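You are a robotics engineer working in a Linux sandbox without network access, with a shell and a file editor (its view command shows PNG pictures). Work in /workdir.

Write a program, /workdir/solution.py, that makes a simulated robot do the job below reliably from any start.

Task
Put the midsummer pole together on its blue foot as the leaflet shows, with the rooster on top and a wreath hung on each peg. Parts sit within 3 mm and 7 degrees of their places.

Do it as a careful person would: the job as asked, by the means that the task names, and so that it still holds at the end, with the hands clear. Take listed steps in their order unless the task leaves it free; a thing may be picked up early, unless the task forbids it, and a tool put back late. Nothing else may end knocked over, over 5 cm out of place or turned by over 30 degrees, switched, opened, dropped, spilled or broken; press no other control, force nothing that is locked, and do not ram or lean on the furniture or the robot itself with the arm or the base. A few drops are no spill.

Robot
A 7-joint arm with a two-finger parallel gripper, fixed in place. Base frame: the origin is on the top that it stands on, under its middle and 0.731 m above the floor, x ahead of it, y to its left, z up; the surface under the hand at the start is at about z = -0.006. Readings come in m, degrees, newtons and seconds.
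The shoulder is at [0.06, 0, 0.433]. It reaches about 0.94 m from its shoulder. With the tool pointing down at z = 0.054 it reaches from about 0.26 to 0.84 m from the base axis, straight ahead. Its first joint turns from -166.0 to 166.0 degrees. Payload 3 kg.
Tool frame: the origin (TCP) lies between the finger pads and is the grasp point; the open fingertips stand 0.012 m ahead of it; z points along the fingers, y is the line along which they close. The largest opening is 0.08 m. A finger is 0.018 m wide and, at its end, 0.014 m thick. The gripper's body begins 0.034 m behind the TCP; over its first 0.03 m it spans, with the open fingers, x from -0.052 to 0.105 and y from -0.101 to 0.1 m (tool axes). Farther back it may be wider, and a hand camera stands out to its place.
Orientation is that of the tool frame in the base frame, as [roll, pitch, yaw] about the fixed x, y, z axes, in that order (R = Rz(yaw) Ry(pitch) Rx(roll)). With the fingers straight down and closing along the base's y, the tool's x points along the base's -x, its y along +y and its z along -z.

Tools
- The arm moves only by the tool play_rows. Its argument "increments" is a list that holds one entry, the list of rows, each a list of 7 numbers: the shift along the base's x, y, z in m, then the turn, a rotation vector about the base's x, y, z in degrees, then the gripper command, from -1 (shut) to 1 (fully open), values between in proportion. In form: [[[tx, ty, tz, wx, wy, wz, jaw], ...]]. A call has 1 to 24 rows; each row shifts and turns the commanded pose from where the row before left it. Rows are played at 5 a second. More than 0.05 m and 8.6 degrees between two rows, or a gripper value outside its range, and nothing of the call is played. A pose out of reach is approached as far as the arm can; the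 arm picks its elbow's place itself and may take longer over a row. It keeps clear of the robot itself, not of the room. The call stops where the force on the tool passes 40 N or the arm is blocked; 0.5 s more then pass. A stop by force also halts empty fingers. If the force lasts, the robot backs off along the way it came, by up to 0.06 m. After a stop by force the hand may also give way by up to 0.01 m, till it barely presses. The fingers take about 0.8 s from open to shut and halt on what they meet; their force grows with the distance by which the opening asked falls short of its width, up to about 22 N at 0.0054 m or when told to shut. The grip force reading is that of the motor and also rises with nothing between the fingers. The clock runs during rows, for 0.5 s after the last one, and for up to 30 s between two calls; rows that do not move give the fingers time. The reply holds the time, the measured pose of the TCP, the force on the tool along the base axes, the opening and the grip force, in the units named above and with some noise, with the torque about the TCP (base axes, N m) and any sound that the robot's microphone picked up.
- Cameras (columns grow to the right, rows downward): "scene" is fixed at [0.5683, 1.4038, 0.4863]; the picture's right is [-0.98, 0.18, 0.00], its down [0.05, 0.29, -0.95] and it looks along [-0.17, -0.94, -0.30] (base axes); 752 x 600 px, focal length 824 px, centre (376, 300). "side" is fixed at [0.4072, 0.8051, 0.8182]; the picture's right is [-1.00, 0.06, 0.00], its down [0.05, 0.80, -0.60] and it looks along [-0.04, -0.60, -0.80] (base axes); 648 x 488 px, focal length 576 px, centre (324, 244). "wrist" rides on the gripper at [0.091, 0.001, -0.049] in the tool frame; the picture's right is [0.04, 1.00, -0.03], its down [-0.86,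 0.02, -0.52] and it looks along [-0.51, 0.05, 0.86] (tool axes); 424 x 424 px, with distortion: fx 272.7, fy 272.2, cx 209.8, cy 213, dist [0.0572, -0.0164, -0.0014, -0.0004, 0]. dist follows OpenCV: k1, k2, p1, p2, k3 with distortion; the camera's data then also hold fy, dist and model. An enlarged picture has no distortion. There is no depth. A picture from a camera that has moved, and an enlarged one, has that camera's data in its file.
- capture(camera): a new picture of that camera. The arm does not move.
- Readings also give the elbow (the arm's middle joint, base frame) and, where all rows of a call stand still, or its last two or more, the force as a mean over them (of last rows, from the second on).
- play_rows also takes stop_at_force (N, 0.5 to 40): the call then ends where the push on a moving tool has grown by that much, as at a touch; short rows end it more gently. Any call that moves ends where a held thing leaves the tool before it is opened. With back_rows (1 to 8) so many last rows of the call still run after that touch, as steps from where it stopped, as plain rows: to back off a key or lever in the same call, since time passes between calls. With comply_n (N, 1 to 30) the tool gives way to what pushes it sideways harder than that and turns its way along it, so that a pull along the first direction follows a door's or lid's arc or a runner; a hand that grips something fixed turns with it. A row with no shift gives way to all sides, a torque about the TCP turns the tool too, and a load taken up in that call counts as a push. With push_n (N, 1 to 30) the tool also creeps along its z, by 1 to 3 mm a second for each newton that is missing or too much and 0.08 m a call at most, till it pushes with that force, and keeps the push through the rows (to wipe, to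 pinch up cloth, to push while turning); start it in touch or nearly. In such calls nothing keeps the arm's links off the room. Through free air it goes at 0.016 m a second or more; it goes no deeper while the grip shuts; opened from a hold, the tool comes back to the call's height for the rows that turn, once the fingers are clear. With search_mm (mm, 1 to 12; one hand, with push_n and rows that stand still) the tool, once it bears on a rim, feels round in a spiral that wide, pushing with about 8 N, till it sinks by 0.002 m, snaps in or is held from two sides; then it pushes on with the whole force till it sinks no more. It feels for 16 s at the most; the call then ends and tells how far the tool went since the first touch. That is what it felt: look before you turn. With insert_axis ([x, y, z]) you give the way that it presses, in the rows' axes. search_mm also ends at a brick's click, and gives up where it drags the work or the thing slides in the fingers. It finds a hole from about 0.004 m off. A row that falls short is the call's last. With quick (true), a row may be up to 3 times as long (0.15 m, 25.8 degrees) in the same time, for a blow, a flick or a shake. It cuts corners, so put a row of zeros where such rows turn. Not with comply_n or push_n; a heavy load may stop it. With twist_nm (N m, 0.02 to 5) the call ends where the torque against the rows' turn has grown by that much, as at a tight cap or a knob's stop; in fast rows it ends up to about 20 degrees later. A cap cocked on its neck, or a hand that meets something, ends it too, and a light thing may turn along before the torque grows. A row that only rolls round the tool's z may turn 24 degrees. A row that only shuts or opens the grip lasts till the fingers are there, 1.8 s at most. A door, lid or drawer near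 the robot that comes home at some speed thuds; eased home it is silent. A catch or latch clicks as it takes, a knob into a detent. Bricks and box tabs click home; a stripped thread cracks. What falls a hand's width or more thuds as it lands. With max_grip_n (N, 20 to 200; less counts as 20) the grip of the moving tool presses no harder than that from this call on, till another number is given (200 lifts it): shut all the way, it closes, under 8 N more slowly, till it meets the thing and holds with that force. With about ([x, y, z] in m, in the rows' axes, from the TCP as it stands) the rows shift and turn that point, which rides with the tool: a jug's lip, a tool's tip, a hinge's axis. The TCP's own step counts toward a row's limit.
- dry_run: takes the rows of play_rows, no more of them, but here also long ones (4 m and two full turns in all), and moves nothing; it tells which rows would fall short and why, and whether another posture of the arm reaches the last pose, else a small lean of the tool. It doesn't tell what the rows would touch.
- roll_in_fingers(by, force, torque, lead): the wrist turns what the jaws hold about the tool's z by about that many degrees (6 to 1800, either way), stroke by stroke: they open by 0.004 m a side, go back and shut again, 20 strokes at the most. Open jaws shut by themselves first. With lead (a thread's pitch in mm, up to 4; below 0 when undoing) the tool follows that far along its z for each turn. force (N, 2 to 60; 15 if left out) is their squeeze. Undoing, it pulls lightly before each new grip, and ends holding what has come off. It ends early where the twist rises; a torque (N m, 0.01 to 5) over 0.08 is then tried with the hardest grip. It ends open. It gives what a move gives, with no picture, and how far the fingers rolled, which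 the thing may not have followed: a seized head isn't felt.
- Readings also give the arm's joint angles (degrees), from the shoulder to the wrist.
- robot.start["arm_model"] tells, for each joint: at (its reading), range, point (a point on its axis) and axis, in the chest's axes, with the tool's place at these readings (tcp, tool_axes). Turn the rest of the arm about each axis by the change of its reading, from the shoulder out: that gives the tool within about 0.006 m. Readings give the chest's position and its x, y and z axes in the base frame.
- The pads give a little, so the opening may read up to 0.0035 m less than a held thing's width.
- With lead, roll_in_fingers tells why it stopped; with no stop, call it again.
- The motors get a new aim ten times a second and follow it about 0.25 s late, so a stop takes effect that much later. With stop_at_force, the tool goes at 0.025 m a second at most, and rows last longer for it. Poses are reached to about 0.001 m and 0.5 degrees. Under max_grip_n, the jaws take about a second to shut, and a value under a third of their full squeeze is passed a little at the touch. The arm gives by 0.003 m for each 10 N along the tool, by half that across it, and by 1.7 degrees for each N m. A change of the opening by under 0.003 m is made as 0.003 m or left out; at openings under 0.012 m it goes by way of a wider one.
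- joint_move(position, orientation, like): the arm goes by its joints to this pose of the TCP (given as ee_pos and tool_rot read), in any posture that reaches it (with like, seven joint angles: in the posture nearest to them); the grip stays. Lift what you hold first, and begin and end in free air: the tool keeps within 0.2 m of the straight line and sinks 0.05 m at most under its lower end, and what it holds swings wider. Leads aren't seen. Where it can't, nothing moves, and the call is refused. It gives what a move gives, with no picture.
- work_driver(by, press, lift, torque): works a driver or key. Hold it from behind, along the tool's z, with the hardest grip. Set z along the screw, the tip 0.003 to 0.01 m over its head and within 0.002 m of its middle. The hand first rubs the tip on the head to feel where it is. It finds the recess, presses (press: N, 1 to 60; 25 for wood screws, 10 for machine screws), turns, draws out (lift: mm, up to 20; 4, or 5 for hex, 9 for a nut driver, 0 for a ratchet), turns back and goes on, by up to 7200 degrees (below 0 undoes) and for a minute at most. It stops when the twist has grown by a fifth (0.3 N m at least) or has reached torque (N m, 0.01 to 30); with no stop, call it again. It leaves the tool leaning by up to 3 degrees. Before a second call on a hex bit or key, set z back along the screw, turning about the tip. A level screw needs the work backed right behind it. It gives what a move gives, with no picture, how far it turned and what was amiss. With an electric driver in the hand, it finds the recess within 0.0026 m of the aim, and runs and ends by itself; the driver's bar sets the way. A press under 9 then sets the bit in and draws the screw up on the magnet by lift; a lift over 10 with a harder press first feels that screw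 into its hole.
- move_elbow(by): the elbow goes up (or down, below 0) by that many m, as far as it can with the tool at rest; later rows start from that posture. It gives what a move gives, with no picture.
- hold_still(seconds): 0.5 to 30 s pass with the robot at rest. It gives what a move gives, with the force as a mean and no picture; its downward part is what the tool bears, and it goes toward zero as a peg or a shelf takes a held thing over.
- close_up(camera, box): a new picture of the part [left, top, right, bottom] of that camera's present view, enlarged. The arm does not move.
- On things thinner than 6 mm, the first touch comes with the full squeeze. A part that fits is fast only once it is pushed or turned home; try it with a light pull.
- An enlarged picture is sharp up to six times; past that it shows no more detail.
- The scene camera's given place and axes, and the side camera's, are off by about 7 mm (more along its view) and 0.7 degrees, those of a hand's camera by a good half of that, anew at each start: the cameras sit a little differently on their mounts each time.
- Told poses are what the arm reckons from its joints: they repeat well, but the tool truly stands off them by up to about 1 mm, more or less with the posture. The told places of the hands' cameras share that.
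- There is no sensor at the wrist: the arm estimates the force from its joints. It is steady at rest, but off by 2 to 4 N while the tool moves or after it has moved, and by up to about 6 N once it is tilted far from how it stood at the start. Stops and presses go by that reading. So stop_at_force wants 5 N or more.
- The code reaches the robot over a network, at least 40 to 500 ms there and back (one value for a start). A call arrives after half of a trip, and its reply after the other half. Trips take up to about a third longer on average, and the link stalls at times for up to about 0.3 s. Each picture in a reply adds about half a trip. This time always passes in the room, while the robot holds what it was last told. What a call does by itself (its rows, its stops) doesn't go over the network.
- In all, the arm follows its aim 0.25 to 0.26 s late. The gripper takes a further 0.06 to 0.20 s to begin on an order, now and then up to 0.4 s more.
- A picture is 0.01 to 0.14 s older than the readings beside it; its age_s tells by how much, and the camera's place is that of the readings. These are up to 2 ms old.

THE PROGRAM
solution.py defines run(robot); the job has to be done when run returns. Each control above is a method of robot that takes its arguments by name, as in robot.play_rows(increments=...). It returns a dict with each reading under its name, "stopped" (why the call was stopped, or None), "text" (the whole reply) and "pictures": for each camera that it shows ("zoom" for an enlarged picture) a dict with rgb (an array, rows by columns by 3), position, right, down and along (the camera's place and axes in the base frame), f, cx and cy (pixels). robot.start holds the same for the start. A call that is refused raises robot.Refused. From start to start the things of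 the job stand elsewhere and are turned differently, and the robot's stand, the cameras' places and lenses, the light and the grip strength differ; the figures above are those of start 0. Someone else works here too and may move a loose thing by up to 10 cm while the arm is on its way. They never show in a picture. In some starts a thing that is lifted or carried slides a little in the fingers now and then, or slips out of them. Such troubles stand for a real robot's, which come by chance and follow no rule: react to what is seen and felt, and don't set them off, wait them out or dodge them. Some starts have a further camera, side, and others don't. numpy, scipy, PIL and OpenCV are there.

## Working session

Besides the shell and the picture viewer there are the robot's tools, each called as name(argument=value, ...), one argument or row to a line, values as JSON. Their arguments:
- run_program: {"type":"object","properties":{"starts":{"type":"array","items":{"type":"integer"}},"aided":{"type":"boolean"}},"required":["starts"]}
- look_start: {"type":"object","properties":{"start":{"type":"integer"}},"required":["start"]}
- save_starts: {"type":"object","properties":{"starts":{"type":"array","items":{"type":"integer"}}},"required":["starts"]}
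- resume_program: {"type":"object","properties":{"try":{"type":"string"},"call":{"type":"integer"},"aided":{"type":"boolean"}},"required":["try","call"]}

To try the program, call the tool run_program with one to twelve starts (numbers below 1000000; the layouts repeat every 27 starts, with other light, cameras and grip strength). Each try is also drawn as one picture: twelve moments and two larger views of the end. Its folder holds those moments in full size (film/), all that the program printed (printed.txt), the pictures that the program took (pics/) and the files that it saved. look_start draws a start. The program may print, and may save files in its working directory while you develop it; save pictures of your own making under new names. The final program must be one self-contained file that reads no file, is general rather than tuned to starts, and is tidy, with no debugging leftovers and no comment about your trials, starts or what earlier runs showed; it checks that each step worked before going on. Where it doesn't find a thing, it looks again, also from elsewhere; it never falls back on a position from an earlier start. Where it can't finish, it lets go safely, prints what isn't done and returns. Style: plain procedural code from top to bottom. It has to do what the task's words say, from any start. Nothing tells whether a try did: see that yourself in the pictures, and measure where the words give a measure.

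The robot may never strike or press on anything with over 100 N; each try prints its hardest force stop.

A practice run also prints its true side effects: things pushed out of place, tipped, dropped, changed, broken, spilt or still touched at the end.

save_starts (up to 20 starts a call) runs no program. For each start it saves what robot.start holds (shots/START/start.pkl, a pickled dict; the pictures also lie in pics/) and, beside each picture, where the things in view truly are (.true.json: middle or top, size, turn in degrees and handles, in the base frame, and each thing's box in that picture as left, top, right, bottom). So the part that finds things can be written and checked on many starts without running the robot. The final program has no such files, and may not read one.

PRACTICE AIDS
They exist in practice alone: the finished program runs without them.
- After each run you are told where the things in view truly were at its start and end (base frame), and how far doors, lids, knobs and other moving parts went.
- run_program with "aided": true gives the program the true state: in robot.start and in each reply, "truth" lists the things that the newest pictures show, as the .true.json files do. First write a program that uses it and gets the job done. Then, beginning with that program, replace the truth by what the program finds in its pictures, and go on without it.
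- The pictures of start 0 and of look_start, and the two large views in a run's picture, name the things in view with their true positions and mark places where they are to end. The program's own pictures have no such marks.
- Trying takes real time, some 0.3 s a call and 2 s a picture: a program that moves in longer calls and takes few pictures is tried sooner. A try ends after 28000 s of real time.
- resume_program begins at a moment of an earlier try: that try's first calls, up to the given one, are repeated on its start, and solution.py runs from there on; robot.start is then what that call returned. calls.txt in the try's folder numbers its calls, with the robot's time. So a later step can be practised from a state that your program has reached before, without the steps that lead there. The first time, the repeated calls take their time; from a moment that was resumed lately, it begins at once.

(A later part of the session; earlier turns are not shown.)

run_program(
  starts=[0,5,9,11],
  aided=true,
)

```text
start 0: the program ran to its end; ended at 1302 s after 855 calls; force stops 0; side effects: none; picture: runs/023_start0/film.png
truly, at the start (base frame, m): pole foot middle [0.419, 0.272, 0.02], turned -117.0 degrees; leafy pole middle [0.516, 0.367, 0.081], turned -114.0 degrees; spoked garland middle [0.624, 0.449, 0.007], turned -147.0 degrees; leafy crossbar middle [0.47, 0.448, 0.007], turned 66.0 degrees; pole spire middle [0.277, 0.053, 0.031], turned -40.0 degrees; gilt rooster middle [0.327, 0.131, 0.021], turned 17.0 degrees; flower wreath middle [0.297, 0.167, 0.026], turned 46.0 degrees; flower wreath middle [0.222, 0.106, 0.026], turned 54.0 degrees; midsummer pole leaflet middle [0.623, 0.013, 0.126], turned -122.0 degrees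; midsummer pole board middle [0.404, 0.27, 0.007], turned -126.0 degrees; stack of papers middle [0.413, -0.32, 0.241], turned -130.0 degrees; blue folder middle [0.411, -0.321, 0.255], turned -129.0 degrees; black folder middle [0.415, -0.319, 0.228], turned -130.0 degrees; disc player play key middle [0.857, 0.184, 0.034], slid to -0.0 (shut 0.0, open 0.002); stack of papers middle [0.414, -0.319, 0.215], turned -131.0 degrees
truly, at the end (base frame, m): pole foot middle [0.419, 0.272, 0.02], turned -117.0 degrees; leafy pole middle [0.42, 0.272, 0.093], turned -27.0 degrees; spoked garland middle [0.42, 0.272, 0.094], turned -117.0 degrees; leafy crossbar middle [0.429, 0.267, 0.149], turned 63.0 degrees; pole spire middle [0.419, 0.272, 0.188], turned 153.0 degrees; gilt rooster middle [0.318, 0.171, 0.013], turned 37.0 degrees; flower wreath middle [0.278, 0.184, 0.016], turned 50.0 degrees; flower wreath middle [0.222, 0.106, 0.026], turned 54.0 degrees; midsummer pole board middle [0.404, 0.27, 0.007], turned -126.0 degrees
truly, parts that move: disc player play key slides from 0 (shut) to 2 (open) mm: -0 at the start, -0 to -0 on the way, -0 at the end; disc player lid turns from 0 (shut) to 75 (open) degrees: -0 at the start, -0 to -0 on the way, -0 at the end
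drops: ['pole', 'first wreath', 'rooster']
DROP pole
Trying again: the pole slipped out of the fingers.
Trying again: the pole is not where it was seen.
DROP rooster
     SOUND 671.5 thud
Trying again: the rooster slipped out of the fingers.
Trying again: the rooster is not where it was seen.
Trying again: the rooster is not where it was seen.
Trying again: the rooster is not where it was seen.
Trying again: the rooster is not where it was seen.
Trying again: the rooster is not where it was seen.
Trying again: the rooster is not where it was seen.
Trying again: the rooster is not where it was seen.
Trying again: the rooster is not where it was seen.
Trying again: the rooster is not where it was seen.
Trying again: the rooster is not where it was seen.
Trying again: the rooster is not where it was seen.
Not done: the rooster, the first wreath, the second wreath.

start 5: the program ran to its end; ended at 1155 s after 716 calls; force stops 0; side effects: none; picture: runs/023_start5/film.png
truly, at the start (base frame, m): pole foot middle [0.454, 0.129, 0.018], turned -75.0 degrees; leafy pole middle [0.28, 0.194, 0.079], turned -178.0 degrees; spoked garland middle [0.332, 0.195, 0.005], turned -30.0 degrees; leafy crossbar middle [0.235, 0.062, 0.005], turned 10.0 degrees; pole spire middle [0.685, 0.25, 0.029], turned 116.0 degrees; gilt rooster middle [0.602, 0.248, 0.019], turned 72.0 degrees; flower wreath middle [0.572, 0.1, 0.024], turned -178.0 degrees; flower wreath middle [0.664, 0.103, 0.024], turned -178.0 degrees; midsummer pole board middle [0.422, 0.144, 0.005], turned 2.0 degrees
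truly, at the end (base frame, m): pole foot middle [0.454, 0.129, 0.018], turned -75.0 degrees; leafy pole middle [0.454, 0.129, 0.091], turned 105.0 degrees; spoked garland middle [0.455, 0.129, 0.092], turned -74.0 degrees; leafy crossbar middle [0.457, 0.118, 0.147], turned 15.0 degrees; pole spire middle [0.455, 0.129, 0.186], turned -75.0 degrees; gilt rooster middle [0.454, 0.129, 0.226], turned 15.0 degrees; flower wreath middle [0.521, 0.128, 0.132], turned -164.0 degrees; flower wreath middle [0.397, 0.096, 0.132], turned -165.0 degrees; midsummer pole board middle [0.422, 0.144, 0.005], turned 2.0 degrees
truly, parts that move: disc player play key slides from 0 (shut) to 2 (open) mm: -0 at the start, -0 to -0 on the way, -0 at the end
drops: ['rooster', 'spire', 'garland']
DROP garland
Trying again: the garland slipped out of the fingers.
DROP spire
Trying again: the spire slipped out of the fingers.
Trying again: the hand touched something beside the board.
Trying again: the spire had to be laid handier.
DROP rooster
     SOUND 840.9 thud
Trying again: the rooster slipped out of the fingers.
The midsummer pole is put together.

start 9: the program ran to its end; ended at 984 s after 745 calls; force stops 0; side effects: none; picture: runs/023_start9/film.png
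truly, at the start (base frame, m): pole foot middle [0.42, 0.273, 0.017], turned 116.0 degrees; leafy pole middle [0.576, 0.33, 0.078], turned 48.0 degrees; spoked garland middle [0.699, 0.385, 0.002], turned -150.0 degrees; leafy crossbar middle [0.506, 0.426, 0.004], turned 35.0 degrees; pole spire middle [0.312, 0.007, 0.028], turned 160.0 degrees; gilt rooster middle [0.27, 0.025, 0.018], turned 84.0 degrees; flower wreath middle [0.308, 0.173, 0.023], turned 49.0 degrees; flower wreath middle [0.241, 0.095, 0.023], turned 47.0 degrees; midsummer pole board middle [0.421, 0.25, 0.004], turned -132.0 degrees
truly, at the end (base frame, m): pole foot middle [0.42, 0.273, 0.017], turned 116.0 degrees; leafy pole middle [0.42, 0.273, 0.09], turned 116.0 degrees; spoked garland middle [0.42, 0.273, 0.091], turned 26.0 degrees; leafy crossbar middle [0.425, 0.263, 0.146], turned 26.0 degrees; pole spire middle [0.42, 0.273, 0.185], turned -63.0 degrees; gilt rooster middle [0.604, 0.38, 0.003], turned 139.0 degrees; flower wreath middle [0.308, 0.173, 0.024], turned 49.0 degrees; flower wreath middle [0.241, 0.095, 0.024], turned 47.0 degrees
truly, parts that move: disc player play key slides from 0 (shut) to 2 (open) mm: -0 at the start, -0 to -0 on the way, -0 at the end; disc player lid turns from 0 (shut) to 75 (open) degrees: -0 at the start, -0 to -0 on the way, -0 at the end
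drops: ['pole', 'spire', 'rooster']
DROP pole
Trying again: the pole slipped out of the fingers.
Trying again: the pole had to be laid handier.
DROP spire
     SOUND 494.7 thud
Trying again: the spire slipped out of the fingers.
DROP rooster
     SOUND 638.6 thud
Trying again: the rooster slipped out of the fingers.
Trying again: the rooster had to be laid handier.
Trying again: the rooster is askew in the fingers.
Trying again: the rooster is askew in the fingers.
Trying again: the rooster is askew in the fingers.
Trying again: the rooster is askew in the fingers.
Trying again: the rooster is askew in the fingers.
Trying again: the rooster is askew in the fingers.
Trying again: there is no way to grip the rooster.
Trying again: there is no way to grip the rooster.
Trying again: the hand met something on its way to the rooster.
Not done: the rooster, the first wreath, the second wreath.

start 11: the program ran to its end; ended at 1013 s after 679 calls; force stops 0; side effects: none; picture: runs/023_start11/film.png
truly, at the start (base frame, m): pole foot middle [0.388, 0.153, 0.018], turned 18.0 degrees; leafy pole middle [0.258, 0.224, 0.08], turned -95.0 degrees; spoked garland middle [0.488, 0.238, 0.005], turned -82.0 degrees; leafy crossbar middle [0.207, 0.132, 0.006], turned 170.0 degrees; pole spire middle [0.606, 0.247, 0.03], turned -131.0 degrees; gilt rooster middle [0.629, 0.167, 0.019], turned -73.0 degrees; flower wreath middle [0.558, 0.098, 0.024], turned 163.0 degrees; flower wreath middle [0.64, 0.124, 0.024], turned -179.0 degrees; midsummer pole board middle [0.399, 0.171, 0.005], turned 1.0 degrees
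truly, at the end (base frame, m): pole foot middle [0.388, 0.152, 0.018], turned 18.0 degrees; leafy pole middle [0.388, 0.153, 0.092], turned -162.0 degrees; spoked garland middle [0.388, 0.152, 0.092], turned -161.0 degrees; leafy crossbar middle [0.385, 0.163, 0.148], turned -162.0 degrees; pole spire middle [0.388, 0.153, 0.187], turned -162.0 degrees; gilt rooster middle [0.388, 0.153, 0.226], turned -162.0 degrees; flower wreath middle [0.321, 0.15, 0.132], turned 18.0 degrees; flower wreath middle [0.443, 0.19, 0.132], turned 18.0 degrees; midsummer pole board middle [0.399, 0.171, 0.005], turned 1.0 degrees
truly, parts that move: disc player play key slides from 0 (shut) to 2 (open) mm: -0 at the start, -0 to -0 on the way, -0 at the end
drops: ['first wreath', 'crossbar', 'pole']
DROP pole
Trying again: the pole slipped out of the fingers.
DROP crossbar
Trying again: the crossbar slipped out of the fingers.
DROP first wreath
Trying again: the first wreath slipped out of the fingers.
The midsummer pole is put together.
```

```bash
cd /workdir && wc -l src/*.py && cat src/*.py dev/hooks.py > solution.py && ls runs | tail -8 && cut -c1-220 runs/023_start9/out.txt | tail -70
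```

```text
  190 src/a_geometry.py
  139 src/b_vision.py
  263 src/c_arm.py
  195 src/d_look.py
  211 src/e_survey.py
  232 src/f_plan.py
  547 src/g_work.py
 1777 total
022_start21
022_start3
022_start5
022_start9
023_start0
023_start11
023_start5
023_start9
[420]   picked, width 17.2 [-0.5 -0.5  1.3] [-0.  -0.1 -0.4]
[424]   e36 grip [ 0.2 -0.4 -0.9] [ 0.1 0.5 -0.1] 1 [0.58 0.71]  st[ 0.9 -0.4 -0.1 0.1 0. -0.2 0.  0. -0.5 0.1][0.77 0.78] at [-0.6 35. 53.8]
[429]   e38 grip [ 0.  0.1 -0.2] [ 0. -0.2 -0.1] 1 [0.62 0.71]  st[ 0.3 -0.5 0.  0.  0.  0.  0.  0.  0.  0.4][0.85 0.67] at [ 0.2 0.2 38.4]
     stop 440.6 stopped in row 7 [1.3, 2.1, 1.9] [1.3 0.4 1.2]
[454]   e39 inspect crossbar err [-0.5 -0.2  1. ] [-1.9 -0.9  0.5] ga[0.73 0.7 ]0.9/1 cr[0.77 0.69]0.5/2
      true: cr[  0   0 141]0
[468] locate spire [-0.2  0.4  0.6] [-0.   0.   0.4] [0.71 0.67] up 1.00 low -0.1 cpu 1
[468]   plan 0.4 h278 t15 h289 t15 [-0.52  0.9  39.86] cpu 0
[492]   picked, width 11.8 [0.4 1.4 1.4] [-0.  -0.   1.9]
DROP spire
     SOUND 494.7 thud
Trying again: the spire slipped out of the fingers.
[524] recognise True cpu 2 foo[-1.1 -0.2  0.7] pol[-0.8 -0.2  1.2] gar[-0.7 -0.   0.3] cro[-0.5 -0.2  1. ] fir[-1.2 -1.7  0.2] sec[-0.7  0.8  0.2] spi[-6.2 -5.   8.5] roo[-1.  -1.6  0.2]
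[536] locate spire [-6.8 -5.   7.5] [-47.4  76.    9. ] [0.67 0.76] up 0.01 low -1.3 cpu 2
[536]   plan 12.2 h206 t29 h260 t-60 [-7.36  0.   18.25] cpu 1
[556]   picked, width 17.6 [-6.3 -4.5  9.6] [-76.4  49.3 -30.5]
[566]   e48 grip [-1. -0.2 -0.3] [0.2 0.5 0. ] 1 [0.74 0.76]  st[ 1.1 -0.3 -0.2 -0.1 0.4 -0.2 0.3 0.1 1. -0.9][0.83 0.6 ] at [-35.1  1.3 39.4]
[571]   e50 grip [ 1.  0. -0.6] [0.2 0.2 0.1] 1 [0.78 0.7 ]  st[ 1.2 -1.3 -0.5 -0.2 0.2 -0.2 0.2 -0.1 0.6 -0.1][0.82 0.87] at [-1. -0.4 22.9]
     stop 581.3 stopped in row 8 [0.6, 2.1, 2.8] [0.8 0.1 0. ]
[600]   e51 inspect spire err [ 0.2 -0.2  1. ] [ 0.2  0.3 -0.3] ga[0.71 0.72]0.6/0 cr[0.78 0.69]0.3/0 sp[0.7  0.76]0.4/0
      true: sp[  0   0 156]-89
[612] locate rooster [-0.2 -0.5  0.3] [-0.  -0.   0.6] [0.72 0.48] up 1.00 low 0.1 cpu 1
[612]   plan 4.8 h257 t30 h169 t30 [ 2.    0.   27.46] cpu 1
[624]   again [-0.1  0.5  0.6] [-0.  -0.   0.7] [0.72 0.48 0.72]
[629]   again [-0.2  0.5  0.4] [-0.  -0.   0.7] [0.73 0.47 0.73 0.72]
[636]   picked, width 12.0 [0.2 1.1 0.6] [-0.   0.   0.1]
DROP rooster
     SOUND 638.6 thud
Trying again: the rooster slipped out of the fingers.
[667] recognise True cpu 2 foo[-0.2 -0.2  0.5] pol[ 0.1 -0.3  1. ] gar[-0.3 -0.8  0.2] cro[ 0.4 -0.2  1. ] spi[ 0.2 -0.2  1. ] fir[-1.2 -1.7  0.2] sec[-0.7 -0.2  0.2] roo[ 2.7 -1.9 -2.4]
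[679] locate rooster [ 2.5 -1.3 -2.6] [36.4 83.8  2.6] [0.56 0.62] up -0.02 low -1.1 cpu 1
[679]   plan inf cpu 0
[679]   shift 27.6 h148 t25 cpu 3
[690]   again [ 3.1 -1.4 -0.8] [35.2 83.5  1.4] [0.54 0.61 0.62 0.63]
     stop 713.1 stopped in row 1 [0.5, 1.7, 0.9] [ 191.1  8.1 -198.9]
Trying again: the rooster had to be laid handier.
[725] locate rooster [ 2.3  2.  -2.4] [-66.2  62.6  -0.4] [0.56 0.51] up -0.02 low -0.6 cpu 1
[725]   plan 19.1 h11 t-1 h258 t90 [0.  8.5 8. ] cpu 0
[741]   again [ 2.1  1.7 -1.6] [-66.1  63.4   0.2] [0.55 0.52 0.56]
[745]   again [ 2.   1.9 -1.3] [-66.   63.4   0.3] [0.54 0.52 0.56 0.56]
[753]   picked, width 11.0 [ 0.9  1.  -0.9] [-66.5  63.1  -0.3]
Trying again: the rooster is askew in the fingers.
[768]   e65 grip [ 2.2 -0.5 -0.1] [ 0.5 0. -0.1] 31 [0.59 0.19]  st[ 0.2 0.4 0. -0.5 0.  0.  0. -0.4 1.5 0.4][0.82 0.  ] at [-35.2  1.6 35.1]
Trying again: the rooster is askew in the fingers.
Trying again: the rooster is askew in the fingers.
[807] locate rooster [ 2.1  1.8 -2.2] [-66.3  64.    2.2] [0.55 0.52] up -0.04 low -0.7 cpu 1
[807]   plan 32.5 h12 t-2 h257 t90 [-0.   8.5  8. ] cpu 0
[814]   again [ 1.7  2.  -1.5] [-66.6  63.5   1.5] [0.54 0.52 0.55]
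[819]   again [ 1.9  2.  -1.3] [-66.7  63.    1. ] [0.54 0.53 0.55 0.55]
[826]   picked, width 11.0 [ 0.6  1.3 -1.1] [-68.1  61.4  -0.4]
Trying again: the rooster is askew in the fingers.
Trying again: the rooster is askew in the fingers.
Trying again: the rooster is askew in the fingers.
[871] locate rooster [ 1.4  2.4 -2.2] [-68.2  62.    2.2] [0.54 0.51] up -0.04 low -0.8 cpu 1
[871]   plan inf cpu 0
[871]   shift inf  cpu 4
Trying again: there is no way to grip the rooster.
[908] recognise True cpu 2 foo[-2.8  2.5  0.1] pol[-1.9  2.5  0.6] gar[-2.2  2.1 -0.2] cro[-0.9  2.7  0.6] spi[-0.7  2.7  0.6] fir[-1.2 -1.7  0.2] sec[-0.7  0.3  0.2] roo[ 1.1  2.6 -2.4]
[918] locate rooster [ 1.4  2.4 -2.5] [-68.5  60.6  -0.2] [0.51 0.55] up -0.03 low -0.6 cpu 1
[918]   plan inf cpu 0
[918]   shift inf  cpu 4
Trying again: there is no way to grip the rooster.
[951] recognise True cpu 2 foo[-1.5 -0.9  2.1] pol[-0.6 -0.9  2.6] gar[-0.8 -1.3  1.8] cro[ 0.4 -0.7  2.6] spi[ 0.5 -0.7  2.7] fir[-0.2 -0.2  0.2] sec[-1.7 -1.2  0.2] roo[ 1.1  2.6 -2.4]
[961] locate rooster [ 1.5  2.1 -2.4] [-68.2  59.6  -0.2] [0.54 0.49] up -0.01 low -0.4 cpu 1
[961]   plan inf cpu 0
[961]   shift 51.5 h130 t0 cpu 4
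[974]   again [ 1.7  2.2 -1.9] [-68.3  60.    0.1] [0.54 0.49 0.51]
     stop 978.3 stopped in row 9 [1.1, 3.4, -0.2] 
Trying again: the hand met something on its way to the rooster.
Not done: the rooster, the first wreath, the second wreath.
```

```bash
cd /workdir && cat src/a_geometry.py src/b_vision.py
```

```text
"""Put the midsummer pole together on its foot, step by step as the leaflet shows.

The parts are found by their colours and outlines. Each one is measured closely with the
hand's camera before it is gripped, again in the hand, and once more where it has been put.
Poses are 4 x 4 matrices in metres; the shapes of the parts are written in millimetres.
"""
from itertools import product

import cv2
import numpy as np
from scipy.spatial import ConvexHull, cKDTree
from scipy.spatial.transform import Rotation

MM = 0.001
UP = np.array([0.0, 0.0, 1.0])


# ---------------------------------------------------------------- poses

def frame(place=(0, 0, 0), turn=(0, 0, 0)):
    """A pose from a place in m and a rotation vector in degrees."""
    pose = np.eye(4)
    pose[:3, :3] = cv2.Rodrigues(np.radians(np.array(turn, float)))[0]
    pose[:3, 3] = place
    return pose


def at(x, y, z):
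    return frame(np.array([x, y, z]) * MM)


def about(axis, degrees):
    return frame(turn=np.eye(3)["xyz".index(axis)] * degrees)


def inverse(pose):
    return np.linalg.inv(pose)


def carry(pose, points):
    return np.asarray(points) @ pose[:3, :3].T + pose[:3, 3]


def turned(pose, pivot, turn):
    """A pose turned about a point, by a rotation vector in degrees."""
    return frame(pivot, turn) @ frame(-pivot) @ pose


def turn_between(a, b):
    """The rotation vector (degrees, outer axes) that takes pose a to pose b."""
    return Rotation.from_matrix(b[:3, :3] @ a[:3, :3].T).as_rotvec(degrees=True)


def apart(a, b):
    """Distance (m) and angle (degrees) between two poses."""
    return np.linalg.norm(a[:3, 3] - b[:3, 3]), np.linalg.norm(turn_between(a, b))


# ---------------------------------------------------------------- the parts

def block(x, y, z, bevel=0.3):
    corners = np.array(list(product(x, y, z)), float)
    inward = np.sign(corners.mean(0) - corners) * bevel
    return np.vstack([corners + inward * (1 - axis) for axis in np.eye(3)])


def squares(*levels):
    return np.array([(x * side / 2, y * side / 2, z) for side, z in levels
                     for x, y in product((-1, 1), repeat=2)])


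def discs(*levels, corners=24):
    angles = np.arange(corners) * 2 * np.pi / corners
    return np.array([(r * np.cos(a), r * np.sin(a), z) for r, z in levels for a in angles])


def slab(outline, thickness):
    return np.array([(x, side * thickness / 2, z) for x, z in outline for side in (-1, 1)])


def around(points, times):
    return [carry(about("z", 360 * k / times), points) for k in range(times)]


def hoop(radius, tube, z):
    section = discs((tube, 0), corners=12)[:, [0, 2, 1]] + (radius, 0, z)
    piece = np.vstack([section, carry(about("z", 22.5), section)])
    return [("leafy", points) for points in around(piece, 16)]


def solid(paint, points):
    """A convex piece with its bounding planes; a flat one is a mere mark on a face."""
    points = np.array(points, float) * MM
    planes = None
    if np.linalg.matrix_rank(points - points[0], tol=1e-6) == 3:
        planes = np.unique(ConvexHull(points).equations.round(6), axis=0)
    return {"paint": paint, "points": points, "planes": planes}


def thinned(points, spacing):
    return points[np.unique(np.round(points / spacing), axis=0, return_index=True)[1]]


def skin(solids):
    """Points about 3 mm apart all over a part, for the checks of clearance."""
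    points = []
    for piece in solids:
        if piece["planes"] is not None:
            for a, b, c in piece["points"][ConvexHull(piece["points"]).simplices]:
                n = int(max(np.linalg.norm(b - a), np.linalg.norm(c - a)) / (3 * MM)) + 1
                u, v = np.triu_indices(n + 1)
                points.append(a + np.outer(u / n, b - a) + np.outer(1 - v / n, c - a))
    return thinned(np.vstack(points), 3 * MM)


PEG_X, PEG_Z = 64, 7.4
PEG = discs((1.9, -9), (1.9, -28.5))[:, [0, 2, 1]]
PEG_HEAD = discs((3.5, -28.5), (3.5, -31))[:, [0, 2, 1]]
SPOKE = discs((1.4, 10), (1.4, 21), corners=8)[:, [2, 0, 1]] + (0, 0, 4.6)
HUB_STAVE = discs((6.75, 0), (6.75, 14), (10.6, 0), (10.6, 14), corners=16).reshape(4, 16, 3)[:, :2].reshape(8, 3)
TENON_FACE = list(product([4.3], (-4.2, 4.2), (130, 161)))
SPIRE_FACE = list(product([9.05], (-8.8, 8.8), (0.1, 22.7)))
SHAPES = {
    "foot": [("blue", block((-43, 43), (-43, 43), (0, 18), 0.4)),
             ("blue", block((-16, 16), (-16, 16), (17, 40))),
             ("plain", squares((31.7, 40))), ("hole", squares((12.8, 40)))],
    "pole": [("plain", squares((10, 0), (12, 1.5), (12, 28.3))),
             ("leafy", discs((9, 28.3), (9.55, 33), (9.55, 70), (8.8, 75))),
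             ("plain", discs((6.15, 75), (6.15, 130))),
             ("plain", squares((8.5, 130), (8.5, 161), (5.9, 163))),
             *[("plain", face) for face in around(TENON_FACE, 4)]],
    "garland": [*hoop(23.9, 4.55, 4.55), *[("green", stave) for stave in around(HUB_STAVE, 16)],
                ("hole", discs((6.7, 14))), *[("wood", spoke) for spoke in around(SPOKE, 4)]],
    "crossbar": [("green", block((-82.2, 82.2), (-9, 9), (0, 14.8))),
                 ("hole", squares((9.1, 14.8))), ("hole", squares((9.1, 0))),
                 *[("gold", piece + (x, 0, PEG_Z)) for piece in (PEG, PEG_HEAD)
                   for x in (-PEG_X, PEG_X)]],
    "spire": [("green", block((-9, 9), (-9, 9), (0, 22.8))), *[("plain", face) for face in around(SPIRE_FACE, 4)],
              ("leafy", discs((6.5, 22.8), (6.5, 45))), ("green", discs((6.1, 45), (6.1, 49), (5, 50))),
              ("gold", discs((2, 50), (2, 61.5), (1, 63)))],
    "rooster": [("gold", discs((6.1, 0), (6.1, 16))),
                *[("gold", slab(outline, 12)) for outline in (
                    [(-6.2, 16), (6, 16), (12, 21), (14, 29), (-13.5, 25), (-11.5, 20)],
                    [(3.8, 27), (14, 28), (14.8, 37), (14.4, 41), (10.6, 41.8), (7.1, 40.3)],
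                    [(14, 33), (18.3, 35.3), (14, 37.6)],
                    [(-3, 27), (-7.7, 35.2), (-11.7, 38.4), (-17.6, 37.9), (-19.8, 32), (-18.8, 25)])]],
    "wreath": hoop(22.1, 4.9, 0),
}
SOLIDS = {kind: [solid(*piece) for piece in pieces] for kind, pieces in SHAPES.items()}
SKIN = {kind: skin(solids) for kind, solids in SOLIDS.items()}
BOARD_HALF, BOARD_THICKNESS = np.array([0.28, 0.11]), 0.006

# The leaflet's steps: what each part goes onto, where it ends on that, and how far it slides on.
SEATS = {
    "pole": ("foot", at(0, 0, 12), 28),
    "garland": ("pole", at(0, 0, 75), 88),
    "crossbar": ("pole", at(0, 0, 130), 33),
    "spire": ("pole", at(0, 0, 145), 18),
    "rooster": ("spire", at(0, 0, 50), 13),
    "first wreath": ("crossbar", at(-PEG_X, -19, PEG_Z - 15.7), 0),
    "second wreath": ("crossbar", at(PEG_X, -19, PEG_Z - 15.7), 0),
}
SHOULDER_OF_POLE = 55  # how far (mm) over its place the garland passes from the tenon to the round shaft
QUARTERS = np.array([about("z", angle) for angle in range(0, 360, 90)])
# The turns that leave each part as it is.
ALIKE = {"foot": QUARTERS, "pole": QUARTERS, "garland": QUARTERS, "spire": QUARTERS,
         "crossbar": QUARTERS[:1], "rooster": QUARTERS[:1],
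         "wreath": np.array([about("x", flip) @ about("z", angle) for flip in (0, 180) for angle in range(0, 360, 15)])}
# How each part may rest, upright first: its tilt, and the turn about the vertical that repeats it.
RESTS = {
    "foot": [(np.eye(4), 90)],
    "pole": [(np.eye(4), 90), (about("y", 90), 360)],
    "garland": [(np.eye(4), 90)],
    "crossbar": [(np.eye(4), 360), (about("x", -90), 180)],
    "spire": [(np.eye(4), 90), (about("y", 90), 360)],
    "rooster": [(np.eye(4), 360), (about("x", 90), 360), (about("x", -90), 360)],
    "wreath": [(about("x", 90), 180), (np.eye(4), 1)],
}


def kind_of(name):
    return name.split()[-1]


def skin_of(name, pose):
    return carry(pose, SKIN[kind_of(name)])


def middle_of(name, pose):
    return skin_of(name, pose).mean(0)


# ---------------------------------------------------------------- fitting outlines to pictures

GREEN, BLUE, GOLD, DARK, WARM = range(5)
# For each paint: the colour map that falls at its outline, and how true that outline is (mm).
PAINTS = {"green": (GREEN, 0.15), "leafy": (GREEN, 0.5), "blue": (BLUE, 0.2), "gold": (GOLD, 0.2),
          "hole": (DARK, 0.15), "wood": (WARM, 0.25), "plain": (-1, 0.2)}


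def colour_maps(rgb):
    """How green, blue, golden, dark and warm each pixel is."""
    r, g, b = np.moveaxis(np.asarray(rgb, np.float32), -1, 0)
    level = np.maximum(np.maximum(r, g), b) + 15
    return np.stack([np.clip((g - np.maximum(r, b)) / level / 0.2, 0, 1),
                     np.clip(np.minimum(b - r, 3 * (b - g)) / level / 0.45, 0, 1),
                     np.clip((np.minimum(r, g) - b - 2 * np.maximum(g - r, 0)) / level / 0.6, 0, 1),
                     -0.6 * np.log(level),
                     np.clip((r - g) / level / 0.3, -1, 1)], axis=-1)


def pixels(view, points):
    """Where points, given in the camera's own frame, lie in its picture."""
    return view["centre"] + view["f"] * points[..., :2] / np.maximum(points[..., 2:], 0.01)


def in_picture(view, spots, border=0.0):
    size = np.array(view["rgb"].shape[1::-1])
    return np.all((spots >= border) & (spots <= size - 1 - border), axis=-1)


def ray_entry(piece, origin, rays):
    """At what multiple of each ray a convex piece is entered; infinite if it is missed."""
    entry = np.full(len(rays), np.inf)
    middle = piece["points"].mean(0)
    radius = np.linalg.norm(piece["points"] - middle, axis=1).max()
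    toward = middle - origin
    near = toward @ toward - (rays @ toward) ** 2 / (rays ** 2).sum(1) < radius ** 2
    if near.any():
        slope = rays[near] @ piece["planes"][:, :3].T + 1e-12
        t = -(piece["planes"][:, :3] @ origin + piece["planes"][:, 3]) / slope
        first, last = np.where(slope < 0, t, 0).max(1), np.where(slope > 0, t, np.inf).min(1)
        entry[near] = np.where(first < last, first, np.inf)
    return entry


def outline(view, kind, pose, others):
    """Samples along the visible outline of a part; all poses are in the camera's frame."""
    samples = []
    for index, piece in enumerate(SOLIDS[kind]):
        spots = pixels(view, carry(pose, piece["points"]))
        ring = cv2.convexHull(spots.astype(np.float32), returnPoints=False)[:, 0]
        if cv2.contourArea(spots[ring].astype(np.float32)) < 4:
            continue
        after = np.roll(ring, -1)
        sides = spots[after] - spots[ring]
        lengths = np.linalg.norm(sides, axis=1)
        ends = np.cumsum(lengths)
        way = np.arange(1, ends[-1], 5.0)
        side = np.searchsorted(ends, way)
        share = ((ends[side] - way) / lengths[side])[:, None]
        points = share * piece["points"][ring[side]] + (1 - share) * piece["points"][after[side]]
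        normals = sides[side][:, ::-1] * (1, -1) / lengths[side, None]
        samples.append(np.c_[points, normals, np.tile((index, *PAINTS[piece["paint"]]), (len(way), 1))])
    samples = np.vstack(samples + [np.zeros((0, 8))])
    samples = samples[in_picture(view, pixels(view, carry(pose, samples[:, :3])), 3)]
    points = carry(pose, samples[:, :3])
    outward = np.c_[samples[:, 3:5], np.zeros(len(samples))]
    rays = np.vstack([points - 0.4 * MM * outward, points + 0.7 * MM * outward])
    ahead = 1 - 2.5 * MM / np.linalg.norm(points, axis=1)
    keep = np.ones(len(samples), bool)
    for number, (solids, place) in enumerate([(SOLIDS[kind], pose), *others]):
        origin, turned = inverse(place)[:3, 3], rays @ place[:3, :3]
        for index, piece in enumerate(solids):
            if piece["planes"] is not None:
                inner, outer = ray_entry(piece, origin, turned).reshape(2, -1)
                colour = PAINTS[piece["paint"]][0]
                merged = np.isfinite(outer) & (samples[:, 6] == colour) & (colour >= 0)
                own = (samples[:, 5] == index) & (number == 0)
                keep &= own | ~(merged | (np.minimum(inner, outer) < ahead))
    return samples[keep]


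def edges_across(view, spots, normals, colours, reach):
    """Offsets (pixels) and strengths of the edges that cross each sample's normal."""
    step = max(0.7, reach / 14)
    offsets = np.arange(-16, 17) * step
    image = cv2.GaussianBlur(view["rgb"].astype(np.float32), (0, 0), 0.7 * step)
    strip = 0
    for aside in (-1.5, 0, 1.5):
        line = (spots + aside * normals[:, ::-1] * (1, -1))[:, None] + offsets[:, None] * normals[:, None]
        strip = strip + cv2.remap(image, line.astype(np.float32), None, cv2.INTER_LINEAR,
                                  borderMode=cv2.BORDER_REPLICATE) / 3
    change = np.linalg.norm(strip[:, 2:] - strip[:, :-2], axis=2) / 60
    tint = colour_maps(strip)[np.arange(len(spots)), :, colours]
    fall = np.maximum(tint[:, :-2] - tint[:, 2:], 0) * 3
    response = np.where(colours[:, None] < 0, 1.5 * change, np.sqrt(change * fall))
    left, middle, right = response[:, :-2], response[:, 1:-1], response[:, 2:]
    peak = (middle > left) & (middle >= right)
    shift = np.where(peak, 0.5 * (left - right) / np.minimum(left - 2 * middle + right, -1e-9), 0)
    return offsets[2:-2] + shift * step, peak * middle ** 2 / (middle ** 2 + 0.3 ** 2)


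def fit_outline(views, placed, spread, reaches):
    """Fit the numbers x of placed(x, view), the part's pose in each view's camera frame.

    spread holds how far each number may be from zero, reaches how far (mm) edges are sought in
    each round. Returns x and, for each view, the share of the outline that lies on edges.
    """
    spread = np.array(spread, float)
    x = np.zeros(len(spread))
    for reach in reaches:
        shares, terms = np.zeros(len(views)), []
        for number, view in enumerate(views):
            pose = placed(x * spread, view)
            samples = outline(view, view["kind"], pose, view["others"])
            if len(samples) < 10:
                continue
            points, normals = samples[:, :3], samples[:, 3:5]
            spots = pixels(view, carry(pose, points))
            scale = view["f"] * MM / np.median(carry(pose, points)[:, 2])
            moved = [pixels(view, carry(placed((x + d) * spread, view), points)) for d in 0.01 * np.eye(len(x))]
            slopes = ((moved - spots) * normals).sum(2).T / 0.01
            offsets, strengths = edges_across(view, spots, normals, samples[:, 6].astype(int), reach * scale)
            terms.append((number, slopes, offsets, strengths, np.hypot(0.5, samples[:, 7] * scale), reach * scale))
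        step = np.zeros(len(x))
        for narrowing in (0.6, 0.5, 0.4, 0.3, 0.2, 0.15):
            matrix, vector = np.eye(len(x)), -x
            for number, slopes, offsets, strengths, noise, span in terms:
                window = np.hypot(narrowing * span, 1.5 * noise)
                votes = strengths * np.exp(-0.5 * ((offsets - (slopes @ step)[:, None]) / window[:, None]) ** 2)
                best = np.arange(len(votes)), votes.argmax(1)
                weights = votes[best] / (noise ** 2 + (0.05 * span) ** 2) * min(1, 30 / len(votes))
                matrix = matrix + slopes.T @ (slopes * weights[:, None])
                vector = vector + slopes.T @ (weights * offsets[best])
                shares[number] = votes[best].sum() / (len(votes) + 4)
            step = np.linalg.solve(matrix, vector)
        x = x + step
    return x * spread, shares
```

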